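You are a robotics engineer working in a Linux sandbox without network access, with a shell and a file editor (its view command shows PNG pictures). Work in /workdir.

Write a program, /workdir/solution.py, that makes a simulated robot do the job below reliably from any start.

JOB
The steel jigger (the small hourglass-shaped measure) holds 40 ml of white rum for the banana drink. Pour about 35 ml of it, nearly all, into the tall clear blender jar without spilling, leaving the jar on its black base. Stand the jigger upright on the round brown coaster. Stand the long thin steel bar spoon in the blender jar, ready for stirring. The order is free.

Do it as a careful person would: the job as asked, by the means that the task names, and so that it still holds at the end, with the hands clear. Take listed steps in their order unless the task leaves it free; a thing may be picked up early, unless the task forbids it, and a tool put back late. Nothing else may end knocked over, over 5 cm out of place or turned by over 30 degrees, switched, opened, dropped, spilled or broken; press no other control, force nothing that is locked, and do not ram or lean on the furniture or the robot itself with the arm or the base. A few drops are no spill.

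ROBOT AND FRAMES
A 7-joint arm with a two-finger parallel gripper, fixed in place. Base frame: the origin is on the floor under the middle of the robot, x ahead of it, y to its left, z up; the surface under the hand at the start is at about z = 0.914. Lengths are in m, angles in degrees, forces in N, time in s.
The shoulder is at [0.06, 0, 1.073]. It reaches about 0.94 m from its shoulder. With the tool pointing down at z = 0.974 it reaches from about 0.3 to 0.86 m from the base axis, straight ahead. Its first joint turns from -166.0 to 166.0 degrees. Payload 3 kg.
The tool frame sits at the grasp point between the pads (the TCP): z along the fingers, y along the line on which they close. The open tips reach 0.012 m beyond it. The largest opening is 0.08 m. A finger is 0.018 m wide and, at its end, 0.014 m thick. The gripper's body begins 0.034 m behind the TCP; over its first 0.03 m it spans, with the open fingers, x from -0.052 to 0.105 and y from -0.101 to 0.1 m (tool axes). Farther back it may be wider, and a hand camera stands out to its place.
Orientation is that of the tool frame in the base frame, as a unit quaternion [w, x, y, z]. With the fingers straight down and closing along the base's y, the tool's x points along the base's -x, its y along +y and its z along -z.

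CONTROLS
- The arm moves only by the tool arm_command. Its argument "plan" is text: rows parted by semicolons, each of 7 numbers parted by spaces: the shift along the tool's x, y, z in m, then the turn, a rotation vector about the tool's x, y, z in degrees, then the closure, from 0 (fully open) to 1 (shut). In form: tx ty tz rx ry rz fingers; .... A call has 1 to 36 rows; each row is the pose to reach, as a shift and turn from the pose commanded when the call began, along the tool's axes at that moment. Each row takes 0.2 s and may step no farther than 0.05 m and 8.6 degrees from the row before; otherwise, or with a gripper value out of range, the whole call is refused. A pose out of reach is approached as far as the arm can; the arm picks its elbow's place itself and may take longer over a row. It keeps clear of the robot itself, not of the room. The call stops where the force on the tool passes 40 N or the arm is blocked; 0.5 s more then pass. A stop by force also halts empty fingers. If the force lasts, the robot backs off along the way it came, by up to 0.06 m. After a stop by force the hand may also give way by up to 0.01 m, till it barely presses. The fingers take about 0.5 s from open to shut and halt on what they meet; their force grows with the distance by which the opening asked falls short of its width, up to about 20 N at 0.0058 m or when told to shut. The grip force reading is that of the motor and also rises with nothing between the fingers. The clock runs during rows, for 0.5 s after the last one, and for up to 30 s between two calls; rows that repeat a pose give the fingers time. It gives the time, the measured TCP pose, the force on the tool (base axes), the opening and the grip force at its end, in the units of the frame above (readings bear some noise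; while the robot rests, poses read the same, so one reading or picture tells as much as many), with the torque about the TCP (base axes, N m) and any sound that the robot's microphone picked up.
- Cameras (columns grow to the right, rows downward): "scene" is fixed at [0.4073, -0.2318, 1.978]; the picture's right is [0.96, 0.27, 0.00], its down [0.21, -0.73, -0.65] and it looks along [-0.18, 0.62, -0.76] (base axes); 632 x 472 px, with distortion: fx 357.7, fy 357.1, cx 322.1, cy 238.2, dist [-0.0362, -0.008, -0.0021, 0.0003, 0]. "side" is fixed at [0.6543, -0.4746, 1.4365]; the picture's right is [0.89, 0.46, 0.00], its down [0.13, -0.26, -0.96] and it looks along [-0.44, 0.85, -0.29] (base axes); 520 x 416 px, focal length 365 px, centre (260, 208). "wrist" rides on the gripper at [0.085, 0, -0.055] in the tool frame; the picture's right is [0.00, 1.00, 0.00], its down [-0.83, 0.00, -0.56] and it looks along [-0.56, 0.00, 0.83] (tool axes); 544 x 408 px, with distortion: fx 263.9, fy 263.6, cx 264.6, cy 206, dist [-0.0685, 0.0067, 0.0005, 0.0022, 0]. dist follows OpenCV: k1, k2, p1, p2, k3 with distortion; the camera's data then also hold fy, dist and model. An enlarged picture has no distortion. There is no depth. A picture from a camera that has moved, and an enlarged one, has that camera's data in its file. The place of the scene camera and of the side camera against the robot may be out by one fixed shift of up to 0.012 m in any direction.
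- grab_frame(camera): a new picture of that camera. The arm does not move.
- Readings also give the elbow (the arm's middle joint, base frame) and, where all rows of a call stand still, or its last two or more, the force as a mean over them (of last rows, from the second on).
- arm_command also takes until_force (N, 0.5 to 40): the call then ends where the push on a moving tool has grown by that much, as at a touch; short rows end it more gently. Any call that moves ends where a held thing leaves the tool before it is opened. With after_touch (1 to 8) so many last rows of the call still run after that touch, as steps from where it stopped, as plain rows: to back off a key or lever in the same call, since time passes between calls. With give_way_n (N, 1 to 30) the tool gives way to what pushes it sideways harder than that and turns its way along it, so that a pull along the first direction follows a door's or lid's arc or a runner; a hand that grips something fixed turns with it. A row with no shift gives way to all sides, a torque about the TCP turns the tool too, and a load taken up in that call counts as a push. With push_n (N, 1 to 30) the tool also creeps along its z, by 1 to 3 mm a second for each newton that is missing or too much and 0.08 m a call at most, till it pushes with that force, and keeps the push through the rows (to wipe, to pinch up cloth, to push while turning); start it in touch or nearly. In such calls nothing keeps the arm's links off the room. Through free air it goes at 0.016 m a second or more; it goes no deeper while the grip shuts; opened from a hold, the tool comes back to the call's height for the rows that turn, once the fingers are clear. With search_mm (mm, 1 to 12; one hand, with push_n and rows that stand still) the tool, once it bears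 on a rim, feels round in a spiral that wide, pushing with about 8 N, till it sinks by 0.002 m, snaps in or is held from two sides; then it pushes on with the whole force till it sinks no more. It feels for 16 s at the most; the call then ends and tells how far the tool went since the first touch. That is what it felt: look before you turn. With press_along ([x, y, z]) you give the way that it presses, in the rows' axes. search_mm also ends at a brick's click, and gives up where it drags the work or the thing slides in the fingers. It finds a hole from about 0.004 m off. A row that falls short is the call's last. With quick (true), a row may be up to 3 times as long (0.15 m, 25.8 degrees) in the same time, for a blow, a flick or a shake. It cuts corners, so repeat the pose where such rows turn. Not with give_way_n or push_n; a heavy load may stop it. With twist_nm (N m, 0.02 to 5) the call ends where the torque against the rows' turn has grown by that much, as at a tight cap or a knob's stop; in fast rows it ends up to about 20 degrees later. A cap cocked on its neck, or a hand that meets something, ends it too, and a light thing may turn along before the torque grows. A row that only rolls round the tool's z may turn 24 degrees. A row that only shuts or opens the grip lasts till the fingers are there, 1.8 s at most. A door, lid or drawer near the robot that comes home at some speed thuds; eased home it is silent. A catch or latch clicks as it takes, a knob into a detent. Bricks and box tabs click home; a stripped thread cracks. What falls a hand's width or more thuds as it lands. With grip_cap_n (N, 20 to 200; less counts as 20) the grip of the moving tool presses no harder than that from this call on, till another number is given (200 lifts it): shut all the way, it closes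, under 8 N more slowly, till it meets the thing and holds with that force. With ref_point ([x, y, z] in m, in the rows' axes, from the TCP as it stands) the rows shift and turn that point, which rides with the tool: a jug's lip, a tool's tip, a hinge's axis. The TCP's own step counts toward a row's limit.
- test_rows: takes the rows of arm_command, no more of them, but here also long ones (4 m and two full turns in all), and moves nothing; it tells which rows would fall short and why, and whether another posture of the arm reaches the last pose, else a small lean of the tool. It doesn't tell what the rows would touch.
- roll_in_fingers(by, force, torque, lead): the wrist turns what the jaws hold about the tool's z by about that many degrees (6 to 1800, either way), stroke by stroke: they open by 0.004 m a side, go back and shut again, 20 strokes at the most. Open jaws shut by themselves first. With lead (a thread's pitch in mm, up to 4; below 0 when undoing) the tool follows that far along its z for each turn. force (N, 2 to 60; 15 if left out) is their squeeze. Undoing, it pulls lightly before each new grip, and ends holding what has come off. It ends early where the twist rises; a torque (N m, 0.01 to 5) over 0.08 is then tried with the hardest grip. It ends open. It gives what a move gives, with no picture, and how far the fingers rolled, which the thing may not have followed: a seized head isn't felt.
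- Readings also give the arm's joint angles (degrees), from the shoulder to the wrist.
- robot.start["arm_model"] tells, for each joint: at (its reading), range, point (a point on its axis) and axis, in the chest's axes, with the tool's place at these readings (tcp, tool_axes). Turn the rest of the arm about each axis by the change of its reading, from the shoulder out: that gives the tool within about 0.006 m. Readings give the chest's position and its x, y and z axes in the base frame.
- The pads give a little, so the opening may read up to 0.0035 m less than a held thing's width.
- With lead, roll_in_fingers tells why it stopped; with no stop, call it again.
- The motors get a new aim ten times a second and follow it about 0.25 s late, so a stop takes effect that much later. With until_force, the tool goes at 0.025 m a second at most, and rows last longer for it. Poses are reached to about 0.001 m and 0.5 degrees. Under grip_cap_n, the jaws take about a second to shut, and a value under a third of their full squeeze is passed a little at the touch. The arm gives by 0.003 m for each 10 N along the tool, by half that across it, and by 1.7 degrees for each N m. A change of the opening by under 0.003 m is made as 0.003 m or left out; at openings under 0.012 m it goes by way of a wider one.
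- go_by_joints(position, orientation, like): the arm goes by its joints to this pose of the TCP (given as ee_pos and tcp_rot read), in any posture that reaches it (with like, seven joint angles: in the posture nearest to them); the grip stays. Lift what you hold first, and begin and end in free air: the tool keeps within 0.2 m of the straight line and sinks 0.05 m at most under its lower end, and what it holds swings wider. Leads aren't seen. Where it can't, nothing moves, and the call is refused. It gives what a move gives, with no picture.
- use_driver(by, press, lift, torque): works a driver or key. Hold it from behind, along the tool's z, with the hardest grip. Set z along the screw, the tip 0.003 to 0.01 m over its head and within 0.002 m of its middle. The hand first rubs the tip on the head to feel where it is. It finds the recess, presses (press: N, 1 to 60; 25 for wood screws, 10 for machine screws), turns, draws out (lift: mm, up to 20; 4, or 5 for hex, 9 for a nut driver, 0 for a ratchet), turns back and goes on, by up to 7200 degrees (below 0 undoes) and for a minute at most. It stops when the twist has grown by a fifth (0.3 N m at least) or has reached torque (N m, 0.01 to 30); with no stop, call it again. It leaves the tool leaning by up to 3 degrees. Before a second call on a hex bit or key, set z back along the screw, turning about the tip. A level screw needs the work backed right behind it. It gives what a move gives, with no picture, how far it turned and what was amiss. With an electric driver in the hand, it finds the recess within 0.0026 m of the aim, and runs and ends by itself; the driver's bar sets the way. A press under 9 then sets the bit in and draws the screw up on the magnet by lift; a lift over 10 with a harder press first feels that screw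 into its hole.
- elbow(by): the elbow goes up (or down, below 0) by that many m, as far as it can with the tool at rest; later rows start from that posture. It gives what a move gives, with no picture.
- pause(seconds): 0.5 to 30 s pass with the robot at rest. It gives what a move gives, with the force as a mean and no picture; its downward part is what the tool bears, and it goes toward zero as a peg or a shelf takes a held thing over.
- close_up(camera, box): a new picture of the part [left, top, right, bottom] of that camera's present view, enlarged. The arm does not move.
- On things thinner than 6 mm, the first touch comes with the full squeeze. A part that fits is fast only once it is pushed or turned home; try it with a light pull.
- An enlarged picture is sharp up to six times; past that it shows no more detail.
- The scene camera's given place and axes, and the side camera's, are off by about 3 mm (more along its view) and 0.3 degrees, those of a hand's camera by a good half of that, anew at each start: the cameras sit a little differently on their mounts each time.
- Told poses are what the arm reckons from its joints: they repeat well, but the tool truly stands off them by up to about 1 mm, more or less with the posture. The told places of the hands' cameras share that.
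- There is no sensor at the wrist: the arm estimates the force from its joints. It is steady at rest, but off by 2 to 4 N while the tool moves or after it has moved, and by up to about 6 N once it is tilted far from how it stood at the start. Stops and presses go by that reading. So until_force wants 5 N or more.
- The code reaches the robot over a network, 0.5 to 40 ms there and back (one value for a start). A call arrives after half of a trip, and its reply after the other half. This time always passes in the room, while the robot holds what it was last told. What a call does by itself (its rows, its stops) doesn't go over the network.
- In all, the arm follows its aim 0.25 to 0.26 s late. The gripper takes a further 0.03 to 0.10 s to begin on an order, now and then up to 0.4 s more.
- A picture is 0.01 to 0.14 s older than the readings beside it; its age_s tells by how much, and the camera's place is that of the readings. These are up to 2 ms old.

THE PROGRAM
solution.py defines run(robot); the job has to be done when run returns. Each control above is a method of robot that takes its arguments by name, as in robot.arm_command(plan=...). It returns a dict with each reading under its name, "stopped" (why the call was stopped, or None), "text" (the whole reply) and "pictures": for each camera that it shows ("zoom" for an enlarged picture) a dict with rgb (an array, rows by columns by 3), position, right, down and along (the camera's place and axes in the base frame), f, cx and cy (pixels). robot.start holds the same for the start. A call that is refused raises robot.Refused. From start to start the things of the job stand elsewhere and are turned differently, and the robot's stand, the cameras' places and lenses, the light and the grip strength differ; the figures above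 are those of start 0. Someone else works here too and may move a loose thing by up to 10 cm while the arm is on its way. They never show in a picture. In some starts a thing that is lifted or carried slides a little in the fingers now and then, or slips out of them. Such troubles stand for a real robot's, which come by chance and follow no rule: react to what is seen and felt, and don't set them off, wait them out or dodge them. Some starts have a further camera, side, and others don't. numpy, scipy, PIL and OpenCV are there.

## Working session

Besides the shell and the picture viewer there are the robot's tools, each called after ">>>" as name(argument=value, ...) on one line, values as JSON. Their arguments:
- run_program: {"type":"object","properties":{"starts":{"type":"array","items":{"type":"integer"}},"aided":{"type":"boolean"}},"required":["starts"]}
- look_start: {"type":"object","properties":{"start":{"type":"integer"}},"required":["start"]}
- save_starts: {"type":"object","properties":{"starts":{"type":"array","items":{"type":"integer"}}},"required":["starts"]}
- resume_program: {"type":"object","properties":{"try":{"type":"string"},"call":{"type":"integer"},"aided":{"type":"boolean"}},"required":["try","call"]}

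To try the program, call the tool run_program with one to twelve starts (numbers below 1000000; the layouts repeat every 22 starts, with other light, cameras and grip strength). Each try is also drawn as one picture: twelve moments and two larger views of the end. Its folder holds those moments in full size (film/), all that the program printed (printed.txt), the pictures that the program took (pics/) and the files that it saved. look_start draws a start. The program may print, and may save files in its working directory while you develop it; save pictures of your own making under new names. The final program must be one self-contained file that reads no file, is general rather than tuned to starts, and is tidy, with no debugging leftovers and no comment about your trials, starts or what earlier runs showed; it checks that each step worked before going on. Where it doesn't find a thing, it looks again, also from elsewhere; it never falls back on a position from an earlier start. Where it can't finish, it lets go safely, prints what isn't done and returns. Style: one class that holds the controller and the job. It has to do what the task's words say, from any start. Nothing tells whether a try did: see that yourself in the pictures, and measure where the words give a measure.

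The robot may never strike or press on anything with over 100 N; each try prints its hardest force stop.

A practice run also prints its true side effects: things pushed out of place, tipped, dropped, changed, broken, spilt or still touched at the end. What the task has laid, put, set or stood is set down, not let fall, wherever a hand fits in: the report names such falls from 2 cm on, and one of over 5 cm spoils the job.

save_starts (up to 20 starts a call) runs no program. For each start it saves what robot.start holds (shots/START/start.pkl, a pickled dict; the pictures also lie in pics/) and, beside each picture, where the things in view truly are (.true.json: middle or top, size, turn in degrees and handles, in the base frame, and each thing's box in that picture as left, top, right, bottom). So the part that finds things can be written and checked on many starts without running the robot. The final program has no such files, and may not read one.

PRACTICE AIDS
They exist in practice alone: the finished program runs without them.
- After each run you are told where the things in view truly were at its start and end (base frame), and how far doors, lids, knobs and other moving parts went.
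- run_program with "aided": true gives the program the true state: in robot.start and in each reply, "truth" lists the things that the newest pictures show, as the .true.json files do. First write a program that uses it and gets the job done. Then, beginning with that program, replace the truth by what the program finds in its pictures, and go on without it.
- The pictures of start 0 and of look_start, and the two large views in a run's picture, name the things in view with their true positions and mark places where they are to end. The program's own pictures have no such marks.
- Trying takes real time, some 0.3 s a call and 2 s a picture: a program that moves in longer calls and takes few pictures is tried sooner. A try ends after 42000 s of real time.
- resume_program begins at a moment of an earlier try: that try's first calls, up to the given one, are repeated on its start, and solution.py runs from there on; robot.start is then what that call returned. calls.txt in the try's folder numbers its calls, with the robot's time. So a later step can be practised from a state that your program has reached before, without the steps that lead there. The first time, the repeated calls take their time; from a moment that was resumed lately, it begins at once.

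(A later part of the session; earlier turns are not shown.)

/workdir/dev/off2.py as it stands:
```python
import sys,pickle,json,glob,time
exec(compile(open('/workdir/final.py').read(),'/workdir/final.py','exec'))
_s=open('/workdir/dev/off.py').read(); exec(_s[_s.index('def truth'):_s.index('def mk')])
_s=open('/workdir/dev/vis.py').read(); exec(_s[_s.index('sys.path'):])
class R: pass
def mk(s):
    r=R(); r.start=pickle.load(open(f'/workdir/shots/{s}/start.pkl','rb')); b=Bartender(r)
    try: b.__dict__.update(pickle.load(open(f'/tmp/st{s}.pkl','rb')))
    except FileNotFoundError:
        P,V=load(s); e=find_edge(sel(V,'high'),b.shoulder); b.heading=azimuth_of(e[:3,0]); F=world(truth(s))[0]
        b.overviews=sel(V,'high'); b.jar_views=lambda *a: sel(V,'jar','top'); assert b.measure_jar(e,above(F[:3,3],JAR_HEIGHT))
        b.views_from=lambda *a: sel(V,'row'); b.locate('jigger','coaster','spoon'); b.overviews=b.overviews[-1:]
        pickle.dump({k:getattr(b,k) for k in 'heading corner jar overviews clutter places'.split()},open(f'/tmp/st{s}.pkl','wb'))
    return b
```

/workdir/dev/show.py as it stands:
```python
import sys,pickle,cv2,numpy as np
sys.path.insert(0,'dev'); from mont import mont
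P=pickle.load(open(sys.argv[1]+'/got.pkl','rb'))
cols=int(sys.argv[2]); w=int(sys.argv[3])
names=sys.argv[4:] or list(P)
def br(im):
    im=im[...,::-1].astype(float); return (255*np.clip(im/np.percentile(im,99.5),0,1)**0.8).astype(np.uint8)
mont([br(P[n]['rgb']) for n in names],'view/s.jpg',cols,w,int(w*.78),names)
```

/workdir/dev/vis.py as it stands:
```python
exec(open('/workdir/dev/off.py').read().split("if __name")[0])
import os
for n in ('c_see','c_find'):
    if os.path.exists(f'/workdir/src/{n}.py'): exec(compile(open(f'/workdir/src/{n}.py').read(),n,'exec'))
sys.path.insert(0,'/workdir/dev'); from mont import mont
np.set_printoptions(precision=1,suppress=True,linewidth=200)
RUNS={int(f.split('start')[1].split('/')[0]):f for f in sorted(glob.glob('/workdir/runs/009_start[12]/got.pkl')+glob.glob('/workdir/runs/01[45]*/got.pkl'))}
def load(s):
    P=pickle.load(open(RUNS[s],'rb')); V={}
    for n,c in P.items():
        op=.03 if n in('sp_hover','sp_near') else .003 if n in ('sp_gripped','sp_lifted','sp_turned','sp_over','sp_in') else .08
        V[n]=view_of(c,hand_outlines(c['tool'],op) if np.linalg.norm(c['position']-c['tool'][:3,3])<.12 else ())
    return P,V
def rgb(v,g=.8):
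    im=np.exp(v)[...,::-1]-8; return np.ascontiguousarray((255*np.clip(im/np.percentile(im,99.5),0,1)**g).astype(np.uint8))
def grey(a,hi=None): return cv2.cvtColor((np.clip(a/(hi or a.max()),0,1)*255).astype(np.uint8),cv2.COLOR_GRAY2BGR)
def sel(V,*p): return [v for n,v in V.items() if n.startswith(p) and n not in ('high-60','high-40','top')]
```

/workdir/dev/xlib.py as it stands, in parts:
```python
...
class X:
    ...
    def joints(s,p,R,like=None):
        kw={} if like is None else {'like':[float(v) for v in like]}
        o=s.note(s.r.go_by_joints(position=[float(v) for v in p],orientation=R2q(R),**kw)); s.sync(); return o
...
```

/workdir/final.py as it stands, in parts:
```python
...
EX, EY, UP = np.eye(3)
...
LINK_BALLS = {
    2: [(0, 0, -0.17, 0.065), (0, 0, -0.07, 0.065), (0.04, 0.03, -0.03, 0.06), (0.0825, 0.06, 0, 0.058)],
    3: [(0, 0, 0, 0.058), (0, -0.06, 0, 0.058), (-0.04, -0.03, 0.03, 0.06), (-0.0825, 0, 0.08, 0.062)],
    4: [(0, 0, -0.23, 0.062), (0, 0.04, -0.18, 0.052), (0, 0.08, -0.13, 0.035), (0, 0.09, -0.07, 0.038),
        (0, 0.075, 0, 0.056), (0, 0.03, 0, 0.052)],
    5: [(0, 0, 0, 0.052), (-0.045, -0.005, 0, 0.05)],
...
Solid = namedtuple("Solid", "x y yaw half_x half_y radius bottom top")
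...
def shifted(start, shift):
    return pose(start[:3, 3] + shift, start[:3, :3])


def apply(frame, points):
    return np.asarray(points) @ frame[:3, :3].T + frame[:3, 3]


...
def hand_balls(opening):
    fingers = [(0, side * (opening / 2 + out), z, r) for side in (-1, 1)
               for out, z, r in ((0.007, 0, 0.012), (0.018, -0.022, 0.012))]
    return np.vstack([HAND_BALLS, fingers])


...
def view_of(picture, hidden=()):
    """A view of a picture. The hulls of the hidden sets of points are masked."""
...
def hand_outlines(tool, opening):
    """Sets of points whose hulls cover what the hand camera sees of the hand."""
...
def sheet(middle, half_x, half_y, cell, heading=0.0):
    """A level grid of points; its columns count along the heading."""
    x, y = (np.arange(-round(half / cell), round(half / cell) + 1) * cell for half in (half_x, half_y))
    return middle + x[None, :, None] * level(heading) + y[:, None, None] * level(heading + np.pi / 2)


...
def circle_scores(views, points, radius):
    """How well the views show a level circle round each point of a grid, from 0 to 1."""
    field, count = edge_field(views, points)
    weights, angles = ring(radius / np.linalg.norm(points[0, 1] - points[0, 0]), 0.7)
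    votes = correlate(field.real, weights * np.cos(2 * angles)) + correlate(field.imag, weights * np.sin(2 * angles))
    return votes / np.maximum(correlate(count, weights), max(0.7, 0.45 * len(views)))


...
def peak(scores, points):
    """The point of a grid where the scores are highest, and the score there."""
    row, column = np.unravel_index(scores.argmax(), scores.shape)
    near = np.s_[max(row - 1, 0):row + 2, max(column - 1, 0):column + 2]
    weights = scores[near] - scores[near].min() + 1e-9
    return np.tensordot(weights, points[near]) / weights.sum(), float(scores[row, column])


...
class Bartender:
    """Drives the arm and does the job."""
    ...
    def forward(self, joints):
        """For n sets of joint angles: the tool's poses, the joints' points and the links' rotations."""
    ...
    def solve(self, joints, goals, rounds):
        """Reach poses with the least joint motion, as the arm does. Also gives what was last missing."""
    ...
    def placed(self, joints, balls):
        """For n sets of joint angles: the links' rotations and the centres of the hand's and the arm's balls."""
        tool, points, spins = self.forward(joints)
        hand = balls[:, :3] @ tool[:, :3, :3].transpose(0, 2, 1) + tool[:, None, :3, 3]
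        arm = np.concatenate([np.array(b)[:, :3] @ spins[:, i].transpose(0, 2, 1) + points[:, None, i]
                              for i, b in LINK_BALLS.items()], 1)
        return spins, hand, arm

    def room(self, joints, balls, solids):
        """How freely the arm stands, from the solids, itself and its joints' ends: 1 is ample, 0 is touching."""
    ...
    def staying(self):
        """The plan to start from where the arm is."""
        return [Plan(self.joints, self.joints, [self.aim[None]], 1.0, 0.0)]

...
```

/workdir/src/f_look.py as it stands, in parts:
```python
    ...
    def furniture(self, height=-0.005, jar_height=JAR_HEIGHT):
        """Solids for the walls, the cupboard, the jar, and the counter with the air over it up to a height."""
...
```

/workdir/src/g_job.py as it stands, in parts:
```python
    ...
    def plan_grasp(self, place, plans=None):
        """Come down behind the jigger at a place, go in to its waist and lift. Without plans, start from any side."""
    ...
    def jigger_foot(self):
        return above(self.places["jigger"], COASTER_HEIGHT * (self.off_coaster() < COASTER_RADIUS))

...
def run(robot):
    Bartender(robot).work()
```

>>> run_program(starts=[1,10,12,15,19,14], aided=true)

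```text
start 1: the program ran to its end; ended at 601 s after 467 calls; force stops 0; side effects: none; picture: runs/018_start1/film.png
truly, at the start (base frame, m): jigger middle [0.422, 0.37, 0.961], turned -124.0 degrees; blender jar middle [0.252, 0.652, 1.139], turned -16.0 degrees; coaster middle [0.504, 0.267, 0.917], turned 76.0 degrees; bar spoon middle [0.12, 0.332, 0.918], turned -45.0 degrees; lid middle [0.693, 0.184, 1.173], turned -20.0 degrees; syrup bottle cap middle [0.834, 0.014, 1.107], turned -30.0 degrees; coffee liqueur bottle cap middle [0.817, 0.145, 1.159], turned -35.0 degrees; rum bottle middle [0.693, 0.184, 1.048], turned -20.0 degrees; syrup bottle middle [0.834, 0.014, 1.013], turned -30.0 degrees; coffee liqueur bottle middle [0.817, 0.145, 1.04], turned -35.0 degrees
truly, at the end (base frame, m): jigger middle [0.422, 0.37, 0.961], turned -124.0 degrees; blender jar middle [0.252, 0.652, 1.139], turned -16.0 degrees; coaster middle [0.504, 0.267, 0.917], turned 76.0 degrees; bar spoon middle [0.285, 0.586, 1.217], turned 105.0 degrees; cream carton middle [0.341, 0.45, 0.969], turned 105.0 degrees; crush key middle [0.25, 0.544, 0.984], slid to -0.0 (shut 0.0, open 0.002); blender speed dial middle [0.213, 0.559, 0.987], turned to 0.0 degrees (shut 0.0, open 135.0); pulse key middle [0.185, 0.587, 0.984], slid to -0.0 (shut 0.0, open 0.002); lid middle [0.693, 0.184, 1.173], turned -20.0 degrees; blender middle [0.259, 0.629, 0.988], turned -33.0 degrees; left wall cupboard door middle [0.446, 0.582, 1.708], turned to 0.0 degrees (shut 0.0, open 92.0)
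truly, parts that move: left wall cupboard door turns from 0 (shut) to 92 (open) degrees: 0 at the start, 0 to 0 on the way, 0 at the end; crush key slides from 0 (shut) to 2 (open) mm: -0 at the start, -0 to -0 on the way, -0 at the end; blender speed dial turns from 0 (shut) to 135 (open) degrees: 0 at the start, 0 to 0 on the way, 0 at the end; pulse key slides from 0 (shut) to 2 (open) mm: -0 at the start, -0 to -0 on the way, -0 at the end; spotlight switch turns from 0 (shut) to 50 (open) degrees: 50 at the start, 50 to 50 on the way, 50 at the end; phone screen key slides from 0 (shut) to 1 (open) mm: -0 at the start, -0 to -0 on the way, -0 at the end; chocolate sauce bottle flip lid turns from 0 (shut) to 150 (open) degrees: -0 at the start, -0 to -0 on the way, -0 at the end; left drawer slides from 0 (shut) to 380 (open) mm: -0 at the start, -0 to -0 on the way, -0 at the end
EXC pour_rum 27 RuntimeError("the jigger isn't where it was")
EXC pour_rum 54 RuntimeError("the jigger isn't where it was")
EXC pour_rum 86 RuntimeError('the arm fell short of its aim (stopped in row 10: the arm was blocked (forearm on something outside); the commanded pose
EXC pour_rum 114 RuntimeError("the jigger isn't where it was")
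EXC pour_rum 145 RuntimeError("the jigger isn't where it was")
EXC stand_jigger 177 RuntimeError("the jigger isn't where it was")
EXC stand_jigger 210 RuntimeError("the jigger isn't where it was")
EXC stand_jigger 243 RuntimeError("the jigger isn't where it was")
EXC stand_jigger 275 RuntimeError("the jigger isn't where it was")
EXC stand_jigger 307 RuntimeError("the jigger isn't where it was")
EXC stand_spoon 339 RuntimeError("the fingers didn't get a good hold of the spoon")
Not done: pour the rum into the jar, because the jigger isn't where it was.
Not done: stand the jigger on the coaster, because the jigger isn't where it was.

start 10: the program ran to its end; ended at 268 s after 169 calls; force stops 0; side effects: none; picture: runs/018_start10/film.png
truly, at the start (base frame, m): jigger middle [0.192, 0.577, 0.961], turned -35.0 degrees; blender jar middle [0.322, 0.722, 1.139], turned -16.0 degrees; coaster middle [0.578, 0.372, 0.917], turned 51.0 degrees; bar spoon middle [0.065, 0.546, 0.918], turned -56.0 degrees
truly, at the end (base frame, m): jigger middle [0.579, 0.373, 0.967], turned -24.0 degrees; blender jar middle [0.322, 0.722, 1.139], turned -16.0 degrees; coaster middle [0.578, 0.372, 0.917], turned 51.0 degrees; bar spoon middle [0.359, 0.658, 1.216], turned 108.0 degrees; cream carton middle [0.411, 0.521, 0.969], turned 105.0 degrees; crush key middle [0.321, 0.615, 0.984], slid to -0.0 (shut 0.0, open 0.002); blender speed dial middle [0.284, 0.63, 0.987], turned to 0.0 degrees (shut 0.0, open 135.0); pulse key middle [0.255, 0.657, 0.984], slid to -0.0 (shut 0.0, open 0.002); blender middle [0.33, 0.7, 0.988], turned -33.0 degrees; lid middle [0.764, 0.255, 1.173], turned -20.0 degrees; left wall cupboard door middle [0.516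, 0.653, 1.708], turned to -0.0 degrees (shut 0.0, open 92.0); flower picture middle [0.082, 0.761, 1.323], turned 45.0 degrees
truly, parts that move: crush key slides from 0 (shut) to 2 (open) mm: -0 at the start, -0 to -0 on the way, -0 at the end; blender speed dial turns from 0 (shut) to 135 (open) degrees: 0 at the start, 0 to 0 on the way, 0 at the end; left wall cupboard door turns from 0 (shut) to 92 (open) degrees: 0 at the start, 0 to 0 on the way, -0 at the end; pulse key slides from 0 (shut) to 2 (open) mm: -0 at the start, -0 to -0 on the way, -0 at the end; spotlight switch turns from 0 (shut) to 50 (open) degrees: 50 at the start, 50 to 50 on the way, 50 at the end; phone screen key slides from 0 (shut) to 1 (open) mm: -0 at the start, -0 to -0 on the way, -0 at the end; left drawer slides from 0 (shut) to 380 (open) mm: -0 at the start, -0 to -0 on the way, -0 at the end; middle top drawer slides from 0 (shut) to 380 (open) mm: 0 at the start, 0 to 0 on the way, 0 at the end
EXC stand_spoon 81 RuntimeError('the fingers met something above the counter')

start 12: the program ran to its end; ended at 291 s after 173 calls; force stops 0; side effects: none; picture: runs/018_start12/film.png
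truly, at the start (base frame, m): jigger middle [0.276, 0.26, 0.961], turned 74.0 degrees; blender jar middle [0.251, 0.652, 1.139], turned -16.0 degrees; coaster middle [0.532, 0.352, 0.917], turned 103.0 degrees; bar spoon middle [0.095, 0.318, 0.918], turned 133.0 degrees
truly, at the end (base frame, m): jigger middle [0.531, 0.354, 0.967], turned 125.0 degrees; blender jar middle [0.251, 0.652, 1.139], turned -16.0 degrees; coaster middle [0.532, 0.353, 0.917], turned 103.0 degrees; bar spoon middle [0.288, 0.588, 1.216], turned 106.0 degrees; cream carton middle [0.341, 0.45, 0.969], turned 105.0 degrees; crush key middle [0.25, 0.544, 0.984], slid to -0.0 (shut 0.0, open 0.002); blender speed dial middle [0.213, 0.559, 0.987], turned to 0.0 degrees (shut 0.0, open 135.0); pulse key middle [0.185, 0.587, 0.984], slid to -0.0 (shut 0.0, open 0.002); blender middle [0.259, 0.629, 0.988], turned -33.0 degrees; lid middle [0.693, 0.184, 1.173], turned -20.0 degrees; flower picture middle [0.011, 0.691, 1.323], turned 45.0 degrees; left wall cupboard door middle [0.446, 0.582, 1.708], turned to 0.0 degrees (shut 0.0, open 92.0)
truly, parts that move: left wall cupboard door turns from 0 (shut) to 92 (open) degrees: 0 at the start, 0 to 0 on the way, 0 at the end; crush key slides from 0 (shut) to 2 (open) mm: -0 at the start, -0 to -0 on the way, -0 at the end; blender speed dial turns from 0 (shut) to 135 (open) degrees: 0 at the start, 0 to 0 on the way, 0 at the end; pulse key slides from 0 (shut) to 2 (open) mm: -0 at the start, -0 to -0 on the way, -0 at the end; spotlight switch turns from 0 (shut) to 50 (open) degrees: 50 at the start, 50 to 50 on the way, 50 at the end; phone screen key slides from 0 (shut) to 1 (open) mm: -0 at the start, -0 to -0 on the way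, -0 at the end; chocolate sauce bottle flip lid turns from 0 (shut) to 150 (open) degrees: -0 at the start, -0 to -0 on the way, -0 at the end

start 15: the program ran to its end; ended at 369 s after 256 calls; force stops 0; side effects: none; picture: runs/018_start15/film.png
truly, at the start (base frame, m): jigger middle [0.491, 0.263, 0.961], turned 88.0 degrees; blender jar middle [0.739, 0.283, 1.139], turned -61.0 degrees; coaster middle [0.638, -0.065, 0.917], turned -13.0 degrees; bar spoon middle [0.472, 0.115, 0.918], turned -38.0 degrees; flower picture middle [0.596, 0.48, 1.323], turned 0.0 degrees; spotlight switch middle [0.463, 0.489, 1.124], turned to 50.0 degrees (shut 0.0, open 50.0)
truly, at the end (base frame, m): jigger middle [0.636, -0.066, 0.967], turned 123.0 degrees; blender jar middle [0.739, 0.283, 1.139], turned -61.0 degrees; coaster middle [0.638, -0.064, 0.917], turned -13.0 degrees; bar spoon middle [0.501, 0.167, 0.918], turned -30.0 degrees; lid middle [0.72, -0.36, 1.173], turned -65.0 degrees; rum bottle middle [0.72, -0.36, 1.048], turned -65.0 degrees; coffee liqueur bottle middle [0.78, -0.475, 1.04], turned -80.0 degrees; syrup bottle middle [0.7, -0.58, 1.013], turned -75.0 degrees
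truly, parts that move: spotlight switch turns from 0 (shut) to 50 (open) degrees: 50 at the start, 50 to 50 on the way, 50 at the end; left wall cupboard door turns from 0 (shut) to 92 (open) degrees: 0 at the start, 0 to 0 on the way, 0 at the end; crush key slides from 0 (shut) to 2 (open) mm: -0 at the start, -0 to -0 on the way, -0 at the end; blender speed dial turns from 0 (shut) to 135 (open) degrees: 0 at the start, 0 to 0 on the way, 0 at the end; pulse key slides from 0 (shut) to 2 (open) mm: -0 at the start, -0 to -0 on the way, -0 at the end; phone screen key slides from 0 (shut) to 1 (open) mm: -0 at the start, -0 to -0 on the way, -0 at the end; left drawer slides from 0 (shut) to 380 (open) mm: -0 at the start, -0 to -0 on the way, -0 at the end
EXC stand_spoon 82 RuntimeError('the spoon slipped out of the fingers')
EXC stand_spoon 98 RuntimeError("the fingers didn't get a good hold of the spoon")
EXC stand_spoon 150 RuntimeError('there is no free way to the spoon')
EXC stand_spoon 186 RuntimeError('there is no free way to the spoon')
EXC stand_spoon 221 RuntimeError('there is no free way to the spoon')
Not done: stand the spoon in the jar, because there is no free way to the spoon.

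start 19: the program ran to its end; ended at 260 s after 164 calls; force stops 0; side effects: none; picture: runs/018_start19/film.png
truly, at the start (base frame, m): jigger middle [0.401, 0.246, 0.961], turned -120.0 degrees; blender jar middle [0.251, 0.652, 1.139], turned -16.0 degrees; coaster middle [0.476, 0.367, 0.917], turned -65.0 degrees; bar spoon middle [0.124, 0.311, 0.918], turned -60.0 degrees
truly, at the end (base frame, m): jigger middle [0.476, 0.368, 0.967], turned -54.0 degrees; blender jar middle [0.251, 0.652, 1.139], turned -16.0 degrees; coaster middle [0.476, 0.367, 0.917], turned -65.0 degrees; bar spoon middle [0.216, 0.626, 1.214], turned 30.0 degrees; cream carton middle [0.341, 0.45, 0.969], turned 105.0 degrees; crush key middle [0.25, 0.544, 0.984], slid to -0.0 (shut 0.0, open 0.002); blender speed dial middle [0.213, 0.559, 0.987], turned to 0.0 degrees (shut 0.0, open 135.0); pulse key middle [0.185, 0.587, 0.984], slid to -0.0 (shut 0.0, open 0.002); blender middle [0.259, 0.629, 0.988], turned -33.0 degrees; lid middle [0.693, 0.184, 1.173], turned -20.0 degrees; left wall cupboard door middle [0.446, 0.582, 1.708], turned to 0.0 degrees (shut 0.0, open 92.0); flower picture middle [0.011, 0.691, 1.323], turned 45.0 degrees
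truly, parts that move: left wall cupboard door turns from 0 (shut) to 92 (open) degrees: 0 at the start, 0 to 0 on the way, 0 at the end; crush key slides from 0 (shut) to 2 (open) mm: -0 at the start, -0 to -0 on the way, -0 at the end; blender speed dial turns from 0 (shut) to 135 (open) degrees: 0 at the start, 0 to 0 on the way, 0 at the end; pulse key slides from 0 (shut) to 2 (open) mm: -0 at the start, -0 to -0 on the way, -0 at the end; spotlight switch turns from 0 (shut) to 50 (open) degrees: 50 at the start, 50 to 50 on the way, 50 at the end; phone screen key slides from 0 (shut) to 1 (open) mm: -0 at the start, -0 to -0 on the way, -0 at the end; chocolate sauce bottle flip lid turns from 0 (shut) to 150 (open) degrees: -0 at the start, -0 to -0 on the way, -0 at the end
EXC stand_spoon 87 RuntimeError("the fingers didn't get a good hold of the spoon")

start 14: the program ran to its end; ended at 255 s after 153 calls; force stops 0; side effects: none; picture: runs/018_start14/film.png
truly, at the start (base frame, m): jigger middle [0.426, 0.399, 0.961], turned -80.0 degrees; blender jar middle [0.252, 0.652, 1.139], turned -16.0 degrees; coaster middle [0.528, 0.288, 0.917], turned -64.0 degrees; bar spoon middle [0.192, 0.267, 0.918], turned -36.0 degrees
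truly, at the end (base frame, m): jigger middle [0.524, 0.29, 0.967], turned -69.0 degrees; blender jar middle [0.252, 0.652, 1.139], turned -16.0 degrees; coaster middle [0.528, 0.289, 0.917], turned -64.0 degrees; bar spoon middle [0.295, 0.59, 1.216], turned 118.0 degrees; cream carton middle [0.341, 0.45, 0.969], turned 105.0 degrees; crush key middle [0.25, 0.544, 0.984], slid to -0.0 (shut 0.0, open 0.002); blender speed dial middle [0.213, 0.559, 0.987], turned to 0.0 degrees (shut 0.0, open 135.0); pulse key middle [0.185, 0.587, 0.984], slid to -0.0 (shut 0.0, open 0.002); lid middle [0.693, 0.184, 1.173], turned -20.0 degrees; blender middle [0.259, 0.629, 0.988], turned -33.0 degrees; left wall cupboard door middle [0.446, 0.582, 1.708], turned to 0.0 degrees (shut 0.0, open 92.0)
truly, parts that move: left wall cupboard door turns from 0 (shut) to 92 (open) degrees: 0 at the start, 0 to 0 on the way, 0 at the end; crush key slides from 0 (shut) to 2 (open) mm: -0 at the start, -0 to -0 on the way, -0 at the end; blender speed dial turns from 0 (shut) to 135 (open) degrees: 0 at the start, 0 to 0 on the way, 0 at the end; pulse key slides from 0 (shut) to 2 (open) mm: -0 at the start, -0 to -0 on the way, -0 at the end; spotlight switch turns from 0 (shut) to 50 (open) degrees: 50 at the start, 50 to 50 on the way, 50 at the end; phone screen key slides from 0 (shut) to 1 (open) mm: -0 at the start, -0 to -0 on the way, -0 at the end; chocolate sauce bottle flip lid turns from 0 (shut) to 150 (open) degrees: -0 at the start, -0 to -0 on the way, -0 at the end; left drawer slides from 0 (shut) to 380 (open) mm: -0 at the start, -0 to -0 on the way, -0 at the end
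```

```bash
cd /workdir; echo == 1; head -60 runs/018_start1/log.txt | grep -v "^let_go" | cut -c1-330 | head -32; for s in 10 12 15 19 14; do echo == $s; grep -E "^(gauge|tip_over|pour_rum|shift_|stand_jigger|EXC|  !!|  REF)" runs/018_start$s/log.txt | cut -c1-130; done
```

```text
== 1
find_corner calls 0-27 t 24.3 cpu 1  (array([0.2704, 0.6432]), np.float64(45.0), 9)
locate calls 27-42 t 34.0 cpu 21  {'jigger': [0.4216, 0.3683], 'coaster': [0.5037, 0.2658], 'spoon': [0.1223, 0.331]}
set_out calls 42-48 t 66.2 cpu 0 1.0 [[0.4135, 0.3393, 1.0634], 0.08, [117, -46, -70, 137, 138, -8, -4]]
confirm_jigger calls 48-49 t 66.2 cpu 0  {'jigger': [0.4215, 0.3695], 'coaster': [0.5037, 0.2658], 'spoon': [0.1223, 0.331]}
EXC confirm_jigger 50 RuntimeError("the jigger isn't where it was")
EXC shift_jigger 42 RuntimeError("the jigger isn't where it was")
EXC pour_rum 27 RuntimeError("the jigger isn't where it was")
locate calls 54-72 t 88.5 cpu 3  {'jigger': [0.4217, 0.3683], 'coaster': [0.5037, 0.2658], 'spoon': [0.1225, 0.331]}
set_out calls 72-80 t 106.1 cpu 0 1.0 [[0.4245, 0.3386, 1.0625], 0.08, [44, -13, -14, 145, 81, 51, 57]]
confirm_jigger calls 80-81 t 106.1 cpu 0  {'jigger': [0.4223, 0.3691], 'coaster': [0.5037, 0.2658], 'spoon': [0.1225, 0.331]}
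EXC confirm_jigger 82 RuntimeError("the jigger isn't where it was")
EXC shift_jigger 72 RuntimeError("the jigger isn't where it was")
EXC pour_rum 54 RuntimeError("the jigger isn't where it was")
locate calls 86-105 t 129.2 cpu 3  {'jigger': [0.4216, 0.3683], 'coaster': [0.5034, 0.2653], 'spoon': [0.1225, 0.3312]}
set_out calls 105-109 t 138.8 cpu 0 1.0 [[0.4082, 0.3416, 1.0634], 0.08, [112, -49, -82, 143, -140, 5, -95]]
confirm_jigger calls 109-110 t 138.8 cpu 0  {'jigger': [0.4221, 0.3698], 'coaster': [0.5034, 0.2653], 'spoon': [0.1225, 0.3312]}
  !! 111 arm_command ['clock: 142.5', 'ee_pos: [0.4111, 0.3424, 0.9703]', 'ft_force: [3.8, 1.5, -0.9]', 'opening: 0.08', 'gripper_force: 0.1', 'joint angles: [120.3, -67.3, -97.3, 145.4, -151.5, 16.9, -103.5]', "joints allow a turn about the tool's z of: [260.0, -120.0]", 'the forearm leant on something, up to 53 N', 'hardest pr
EXC pour_rum 86 RuntimeError('the arm fell short of its aim (stopped in row 10: the arm was blocked (forearm on something outside); the commanded pose is now the measured one)')
locate calls 114-131 t 159.8 cpu 3  {'jigger': [0.4213, 0.3682], 'coaster': [0.5032, 0.2653], 'spoon': [0.1225, 0.3309]}
set_out calls 131-139 t 176.4 cpu 0 1.0 [[0.4242, 0.3381, 1.0629], 0.08, [36, -13, -6, 145, 82, 53, 57]]
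confirm_jigger calls 139-140 t 176.4 cpu 0  {'jigger': [0.4219, 0.3694], 'coaster': [0.5032, 0.2653], 'spoon': [0.1225, 0.3309]}
EXC confirm_jigger 141 RuntimeError("the jigger isn't where it was")
EXC shift_jigger 131 RuntimeError("the jigger isn't where it was")
EXC pour_rum 114 RuntimeError("the jigger isn't where it was")
locate calls 145-163 t 198.5 cpu 3  {'jigger': [0.4217, 0.3682], 'coaster': [0.5031, 0.2654], 'spoon': [0.1226, 0.3312]}
set_out calls 163-171 t 215.7 cpu 0 1.0 [[0.4238, 0.3384, 1.0633], 0.08, [40, -13, -10, 145, 81, 52, 57]]
confirm_jigger calls 171-172 t 215.7 cpu 0  {'jigger': [0.422, 0.3689], 'coaster': [0.5031, 0.2654], 'spoon': [0.1226, 0.3312]}
EXC confirm_jigger 173 RuntimeError("the jigger isn't where it was")
EXC shift_jigger 163 RuntimeError("the jigger isn't where it was")
EXC pour_rum 145 RuntimeError("the jigger isn't where it was")
locate calls 177-196 t 238.7 cpu 3  {'jigger': [0.4217, 0.3682], 'coaster': [0.5032, 0.2654], 'spoon': [0.1226, 0.3311]}
set_out calls 196-204 t 253.4 cpu 0 1.0 [[0.4244, 0.3379, 1.0633], 0.08, [26, -13, 4, 145, 83, 55, 56]]
== 10
gauge calls 57-59 t 82.5 cpu 2 2.3567 pivot -0.4
tip_over_jar calls 59-65 t 105.8 cpu 0  
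gauge calls 65-67 t 107.3 cpu 2 6.4487 pivot 0.2
pour_rum calls 29-67 t 107.3 cpu 27  
stand_jigger calls 67-81 t 134.8 cpu 0  {'spoon': [0.0653, 0.546], 'jigger': [0.5793, 0.3729], 'coaster': [0.5756, 0.3708]}
EXC shift_spoon 81 RuntimeError('the fingers met something above the counter')
EXC stand_spoon 81 RuntimeError('the fingers met something above the counter')
== 12
gauge calls 60-62 t 86.8 cpu 2 2.0763 pivot -0.2
tip_over_jar calls 62-68 t 110.1 cpu 0  
gauge calls 68-70 t 111.6 cpu 2 6.7993 pivot 0.6
pour_rum calls 31-70 t 111.6 cpu 28  
stand_jigger calls 70-85 t 141.5 cpu 0  {'spoon': [0.0943, 0.3199], 'jigger': [0.5326, 0.355], 'coaster': [0.53, 0.3546]}
shift_spoon calls 85-122 t 188.6 cpu 4 1.0 
== 15
gauge calls 58-60 t 87.5 cpu 2 2.0763 pivot -0.7
tip_over_jar calls 60-66 t 110.8 cpu 0  
gauge calls 66-68 t 112.3 cpu 2 5.7633 pivot 2.5
pour_rum calls 30-68 t 112.3 cpu 28  
stand_jigger calls 68-82 t 143.0 cpu 0  {'spoon': [0.4719, 0.1147], 'jigger': [0.635, -0.0665], 'coaster': [0.6332, -0.0665]}
  !! 96 arm_command ['clock: 164.5', 'ee_pos: [0.4168, 0.1584, 1.0296]', 'ft_force: [1.1, -2.2, -0.4]', 'opening: 0.0', 'gripper_f
EXC carry 95 RuntimeError('the spoon slipped out of the fingers')
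EXC stand_spoon 82 RuntimeError('the spoon slipped out of the fingers')
EXC hold 146 RuntimeError("the fingers didn't get a good hold of the spoon")
EXC stand_spoon 98 RuntimeError("the fingers didn't get a good hold of the spoon")
shift_spoon calls 184-184 t 272.2 cpu 3 0.0 
EXC stand_spoon 150 RuntimeError('there is no free way to the spoon')
shift_spoon calls 219-219 t 315.8 cpu 3 0.0 
EXC stand_spoon 186 RuntimeError('there is no free way to the spoon')
shift_spoon calls 254-254 t 360.4 cpu 3 0.0 
EXC stand_spoon 221 RuntimeError('there is no free way to the spoon')
== 19
gauge calls 62-64 t 88.7 cpu 2 2.0763 pivot -0.5
tip_over_jar calls 64-70 t 111.7 cpu 0  
gauge calls 70-72 t 113.2 cpu 2 6.7993 pivot 1.0
pour_rum calls 33-72 t 113.2 cpu 28  
stand_jigger calls 72-87 t 142.6 cpu 0  {'spoon': [0.1221, 0.3082], 'jigger': [0.4746, 0.3658], 'coaster': [0.471, 0.3617]}
EXC hold 95 RuntimeError("the fingers didn't get a good hold of the spoon")
EXC stand_spoon 87 RuntimeError("the fingers didn't get a good hold of the spoon")
== 14
shift_jigger calls 50-76 t 105.4 cpu 3  
gauge calls 92-94 t 134.0 cpu 2 2.0763 pivot 4.7
tip_over_jar calls 94-100 t 157.0 cpu 0  
gauge calls 100-102 t 158.5 cpu 2 4.1401 pivot 7.2
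pour_rum calls 35-102 t 158.5 cpu 30  
stand_jigger calls 102-116 t 185.7 cpu 0  {'spoon': [0.1919, 0.269], 'jigger': [0.5245, 0.2904], 'coaster': [0.5276, 0.2907]}
```

```bash
cd /workdir; grep "  !! 111" runs/018_start1/log.txt | cut -c250-800; grep -B6 -A3 "met something" runs/018_start10/log.txt | cut -c1-200 | head -14; echo; tail -n +18 runs/018_start15/log.txt | cut -c1-200 | head -34; python3 dev/show.py runs/018_start1 3 544 049_confirm_jigger 051_confirm_jigger 081_confirm_jigger 083_confirm_jigger 110_confirm_jigger 142_confirm_jigger
```

```text
z of: [260.0, -120.0]", 'the forearm leant on something, up to 53 N', 'hardest press of base, trunk or arm so far: 50 N', 'stops so far: 1', 'stopped in row 10: the arm was blocked (forearm on something outside); the commanded pose is now the measured one']
stand_jigger calls 67-81 t 134.8 cpu 0  {'spoon': [0.0653, 0.546], 'jigger': [0.5793, 0.3729], 'coaster': [0.5756, 0.3708]}
set_out calls 81-93 t 154.9 cpu 1 1.0 [[0.0676, 0.5413, 1.0457], 0.0798, [8, 49, 97, 118, -50, 77, -180]]
confirm_spoon calls 94-95 t 156.4 cpu 0  {'spoon': [0.0662, 0.5466], 'jigger': [0.5793, 0.3729], 'coaster': [0.5756, 0.3708]}
    feel 0.9312 [0.3, -2.1, 0.8] 0.0304 True
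    feel 0.9312 [1.2, -2.0, 1.4] 0.0304 True
lower calls 96-98 t 162.5 cpu 0 0.0092 [[0.0688, 0.5423, 0.9312], 0.0304, [13, 52, 83, 123, -60, 66, -176]]
EXC shift_spoon 81 RuntimeError('the fingers met something above the counter')
EXC stand_spoon 81 RuntimeError('the fingers met something above the counter')
let_go calls 98-101 t 167.4 cpu 0  
spoon_in_jar calls 101-111 t 177.2 cpu 1 0.0 
locate calls 111-126 t 190.1 cpu 3  {'jigger': [0.5834, 0.3727], 'coaster': [0.5783, 0.3713], 'spoon': [0.0713, 0.4749]}

lower calls 75-77 t 136.3 cpu 0 0.0031 [[0.638, -0.0651, 0.9581], 0.0298, [85, -69, -102, 130, -153, 20, -99]]
stand_jigger calls 68-82 t 143.0 cpu 0  {'spoon': [0.4719, 0.1147], 'jigger': [0.635, -0.0665], 'coaster': [0.6332, -0.0665]}
set_out calls 82-88 t 152.8 cpu 0 1.0 [[0.4165, 0.1576, 1.0465], 0.08, [78, -41, -50, 147, -34, 66, 89]]
confirm_spoon calls 89-90 t 154.2 cpu 0  {'spoon': [0.4721, 0.115], 'jigger': [0.635, -0.0665], 'coaster': [0.6332, -0.0665]}
    feel 0.9263 [1.3, -1.7, 2.6] 0.0298 True
    feel 0.9263 [-0.3, -3.6, 5.2] 0.0298 True
lower calls 91-93 t 160.9 cpu 0 0.0043 [[0.4174, 0.1581, 0.9263], 0.0298, [85, -26, -66, 155, -36, 42, 88]]
hold calls 93-95 t 162.3 cpu 0  [[0.4174, 0.1581, 0.9263], 0.003, [85, -26, -66, 155, -36, 42, 88], [-70.0, 0.0, 8.0]]
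  !! 96 arm_command ['clock: 164.5', 'ee_pos: [0.4168, 0.1584, 1.0296]', 'ft_force: [1.1, -2.2, -0.4]', 'opening: 0.0', 'gripper_force: 23.0', 'joint angles: [77.8, -39.1, -51.2, 148.6, -33.6, 62.8, 8
EXC carry 95 RuntimeError('the spoon slipped out of the fingers')
EXC stand_spoon 82 RuntimeError('the spoon slipped out of the fingers')
let_go calls 96-98 t 167.2 cpu 0  
spoon_in_jar calls 98-115 t 187.5 cpu 1 0.0 
locate calls 115-134 t 205.4 cpu 3  {'jigger': [0.6363, -0.0684], 'coaster': [0.6367, -0.0647], 'spoon': [0.4623, 0.1205]}
set_out calls 134-141 t 220.8 cpu 0 1.0 [[0.407, 0.1631, 1.0461], 0.08, [5, -29, 19, 150, 11, 58, 54]]
confirm_spoon calls 142-143 t 222.3 cpu 0  {'jigger': [0.6363, -0.0684], 'coaster': [0.6367, -0.0647], 'spoon': [0.4627, 0.121]}
    feel 0.9261 [1.2, -1.7, 2.7] 0.0304 True
    feel 0.9261 [1.2, -1.1, 2.4] 0.0304 True
lower calls 144-146 t 229.3 cpu 0 0.0041 [[0.4076, 0.164, 0.9261], 0.0304, [4, -14, 23, 158, 10, 36, 56]]
EXC hold 146 RuntimeError("the fingers didn't get a good hold of the spoon")
EXC stand_spoon 98 RuntimeError("the fingers didn't get a good hold of the spoon")
let_go calls 147-150 t 236.2 cpu 0  
spoon_in_jar calls 150-165 t 254.5 cpu 1 0.0 
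locate calls 165-184 t 272.2 cpu 3  {'jigger': [0.6362, -0.0681], 'coaster': [0.6366, -0.0634], 'spoon': [0.5007, 0.1664]}
shift_spoon calls 184-184 t 272.2 cpu 3 0.0 
set_out calls 184-184 t 272.2 cpu 0 0.0 [[0.5037, -0.2757, 1.2396], 0.08, [34, -48, -55, 128, -32, 50, -189]]
EXC stand_spoon 150 RuntimeError('there is no free way to the spoon')
let_go calls 184-186 t 281.0 cpu 0  
spoon_in_jar calls 186-200 t 298.7 cpu 1 0.0 
locate calls 200-219 t 315.8 cpu 3  {'jigger': [0.6364, -0.0686], 'coaster': [0.637, -0.0637], 'spoon': [0.5011, 0.1663]}
shift_spoon calls 219-219 t 315.8 cpu 3 0.0 
set_out calls 219-219 t 315.8 cpu 0 0.0 [[0.5041, -0.2765, 1.2391], 0.08, [34, -48, -56, 128, -32, 50, -190]]
EXC stand_spoon 186 RuntimeError('there is no free way to the spoon')
let_go calls 219-221 t 324.9 cpu 0  
```

View /workdir/view/s.jpg

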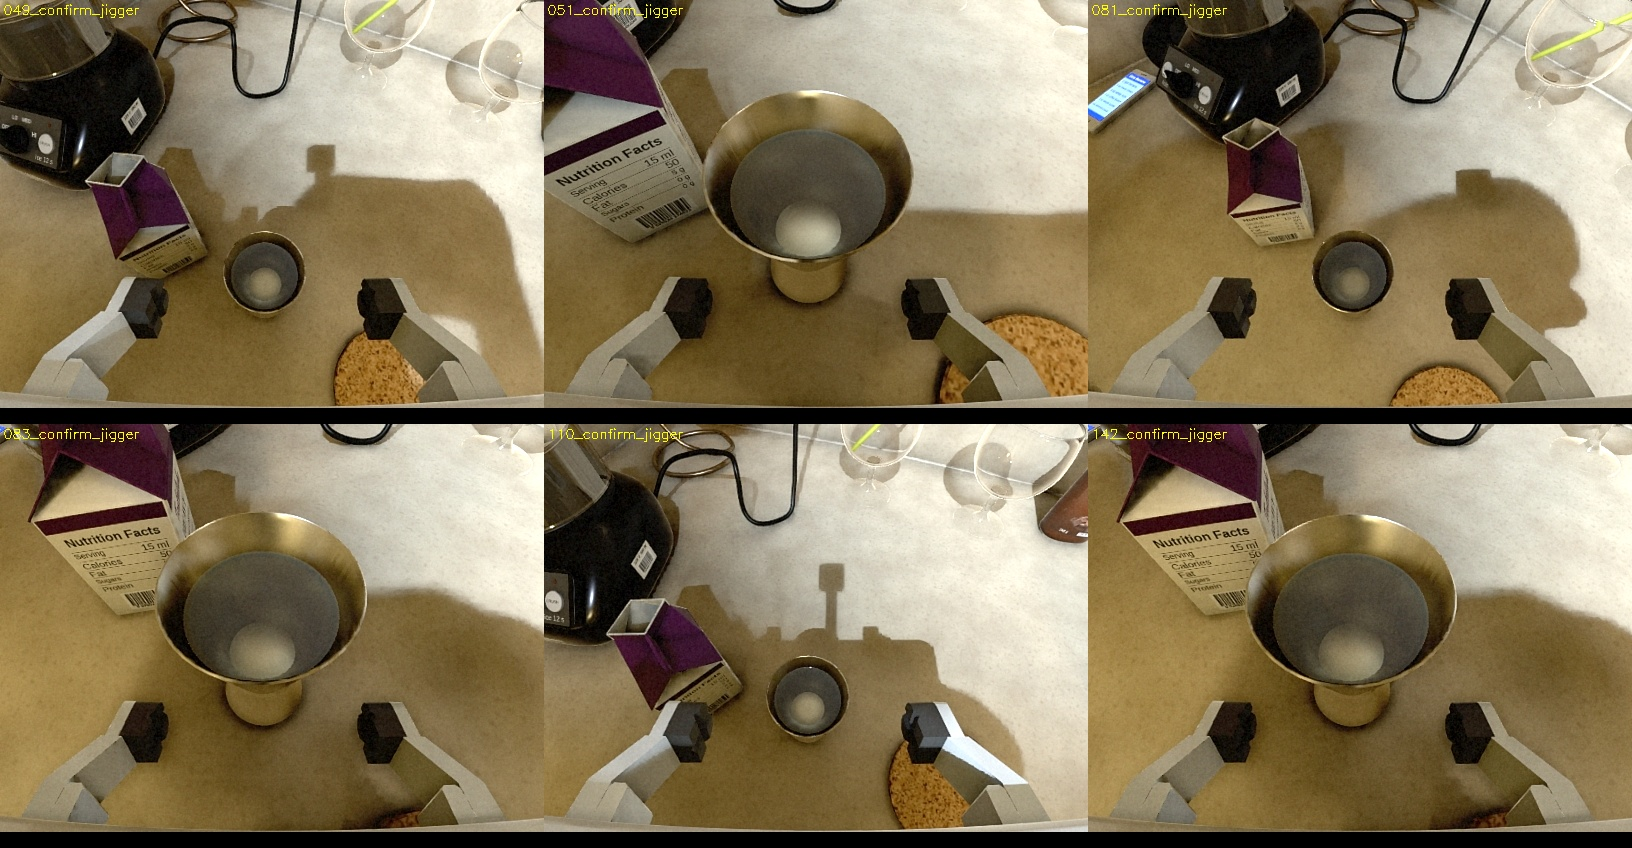

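```bash
cd /workdir; cat >> dev/off2.py <<'E'
def mkrun(run):
    s=int(run.split('start')[1]); r=R(); r.start=pickle.load(open(f'/workdir/shots/{s if s<99 else s%22}/start.pkl','rb')); b=Bartender(r)
    b.__dict__.update(pickle.load(open(f'/workdir/runs/{run}/state.pkl','rb'))); b.clutter=[Solid(*c) for c in b.clutter]
    P=pickle.load(open(f'/workdir/runs/{run}/got.pkl','rb')); b.overviews=[view_of(P[[k for k in P if 'find_corner' in k][-1]])]
    return b,P
def masked(p): return view_of(p,hand_outlines(p['tool'],p['opening']))
E
cat > /tmp/t23.py <<'E'
exec(open('/workdir/dev/off2.py').read())
np.set_printoptions(precision=3,suppress=True,linewidth=150)
b,P=mkrun('018_start1')
J=np.radians([120.3, -67.3, -97.3, 145.4, -151.5, 16.9, -103.5])
_,hand,arm=b.placed(J[None],hand_balls(.08))
print(np.c_[apply(np.linalg.inv(b.corner),arm[0]),np.vstack(list(LINK_BALLS.values()))[:,3]])
print(b.room(J[None],hand_balls(.08),b.furniture()+b.clutter))
b.joints=np.radians([112, -49, -82, 143, -140, 5, -95]); b.aim=b.forward(b.joints[None])[0][0]
b.places={'jigger':np.array([.4221,.3698,1.007]),'coaster':np.array([.5034,.2653,.92])}
for p in b.plan_grasp(b.jigger_foot(),b.staying()): print(p.room)
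j=b.joints[None]
for h in np.arange(.01,.111,.01):
    j,_=b.solve(j,shifted(b.aim,-h*UP)[None],3); print(round(h,2),np.degrees(j).round(),b.room(j,hand_balls(.08),b.furniture()))
for s in (1,10,12,14,15,19):
    P=pickle.load(open(f'runs/018_start{s}/got.pkl','rb'))
    for k in [k for k in P if 'confirm_jigger' in k][:4]:
        p=P[k]; m=np.array(p['T']['jigger']['centre'])+.0465*UP; v=masked(p); o=[]
        for n in (35,24,16,12):
            g=sheet(m,.05,.05,.025/n); S=circle_scores([v],g,.025); q,sc=peak(S,g); o.append('%.2f/%.2f %s'%(sc,S[np.linalg.norm(g-m,axis=2)>.012].max(),((q-m)*1000)[:2].round(1)))
        print(s,k[:3],round(p['tool'][2,3],2),*o)
E
python3 /tmp/t23.py
```

```text
[[-0.242 -0.436  0.215  0.065]
 [-0.266 -0.526  0.254  0.065]
 [-0.23  -0.563  0.292  0.06 ]
 [-0.191 -0.592  0.326  0.058]
 [-0.204 -0.613  0.271  0.058]
 [-0.217 -0.633  0.217  0.058]
 [-0.163 -0.636  0.237  0.06 ]
 [-0.092 -0.63   0.251  0.062]
 [-0.038 -0.588  0.222  0.062]
 [-0.022 -0.557  0.169  0.052]
 [-0.005 -0.526  0.115  0.035]
 [ 0.034 -0.492  0.083  0.038]
 [ 0.092 -0.453  0.069  0.056]
 [ 0.115 -0.456  0.108  0.052]
 [ 0.13  -0.458  0.134  0.052]
 [ 0.122 -0.416  0.147  0.05 ]]
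[0.956]
0.3394700219233831
0.01 [[ 113.  -51.  -84.  143. -142.    6.  -95.]] [1.]
0.02 [[ 114.  -52.  -85.  144. -144.    8.  -95.]] [1.]
0.03 [[ 115.  -54.  -87.  144. -145.    9.  -95.]] [1.]
0.04 [[ 116.  -55.  -88.  144. -147.   10.  -95.]] [1.]
0.05 [[ 117.  -57.  -90.  144. -149.   11.  -95.]] [1.]
0.06 [[ 118.  -58.  -92.  144. -150.   12.  -95.]] [1.]
0.07 [[ 119.  -59.  -93.  145. -152.   13.  -95.]] [0.991]
0.08 [[ 120.  -61.  -95.  145. -154.   14.  -95.]] [0.85]
0.09 [[ 120.  -62.  -96.  145. -155.   15.  -95.]] [0.711]
0.1 [[ 121.  -63.  -98.  144. -157.   15.  -95.]] [0.574]
0.11 [[ 122.  -65.  -99.  144. -159.   16.  -95.]] [0.437]
1 049 1.06 0.62/0.26 [-0.6 -0.7] 0.67/0.28 [-0.3 -1.2] 0.76/0.30 [-0.2 -1.7] 0.77/0.33 [-0.3 -2.1]
1 051 0.95 0.35/0.35 [ 18.5 -46.7] 0.35/0.35 [ 18.6 -46.8] 0.32/0.32 [ 18.7 -47.2] 0.31/0.30 [-1.7 -2.6]
1 081 1.06 0.76/0.30 [ 0.1 -1.2] 0.84/0.36 [ 0.2 -1.2] 0.90/0.40 [ 0.4 -1.8] 0.90/0.38 [ 0.6 -2.2]
1 083 0.95 0.32/0.32 [  4.3 -19.9] 0.32/0.32 [  4.2 -20.1] 0.32/0.32 [  3.6 -20.1] 0.29/0.29 [  3.7 -20.4]
10 049 1.06 0.86/0.22 [-1.   0.7] 0.87/0.25 [-1.1  0.3] 0.88/0.27 [-1.5  0.3] 0.87/0.28 [-1.8  0.2]
10 051 0.95 0.65/0.30 [-1.3  0.8] 0.57/0.27 [-1.   0.3] 0.45/0.21 [-1.3  0.3] 0.35/0.22 [-1.8  0.4]
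12 052 1.06 0.94/0.29 [1.1 0.7] 0.94/0.32 [1.  0.7] 0.93/0.36 [1.3 0.5] 0.93/0.37 [0.3 0.5]
12 054 0.95 0.78/0.22 [2.1 1.4] 0.74/0.21 [2.1 1.3] 0.65/0.19 [2.7 1.6] 0.58/0.18 [2.2 1.6]
14 059 1.06 0.81/0.40 [-1.9 -1.3] 0.81/0.39 [-1.  -1.7] 0.84/0.38 [-0.1 -1.9] 0.80/0.35 [ 0.3 -2. ]
14 061 0.95 0.64/0.34 [-1.3 -0.9] 0.58/0.36 [-1.2 -1. ] 0.48/0.33 [-1.2 -1.2] 0.38/0.30 [-1.5 -1.4]
14 076 1.08 0.91/0.33 [-0.6 -0.9] 0.92/0.35 [-0.2 -1.2] 0.94/0.35 [ 0.1 -1.3] 0.92/0.38 [ 0.2 -1.3]
14 084 1.06 0.92/0.25 [-0.3  1.4] 0.93/0.29 [-0.3  1.2] 0.94/0.31 [-1.2  1.2] 0.93/0.34 [-1.7  1.4]
15 050 1.06 0.78/0.35 [-0.8 -0.6] 0.83/0.37 [-1.1 -0.8] 0.84/0.38 [-1.3 -1.1] 0.85/0.38 [-1.6 -0.4]
15 052 0.95 0.59/0.50 [-1.5 -0.8] 0.54/0.53 [-1.3 -1. ] 0.49/0.49 [49.3  6.9] 0.47/0.47 [49.2  6.8]
19 054 1.06 0.94/0.30 [-1.5 -1.2] 0.95/0.34 [-1.9 -0.9] 0.95/0.34 [-1.9 -1. ] 0.96/0.35 [-2.4 -0.4]
19 056 0.95 0.75/0.25 [-0.9 -0.2] 0.75/0.25 [-0.9 -0.2] 0.69/0.25 [-1.2 -0.2] 0.61/0.25 [-1.6 -0.3]
```

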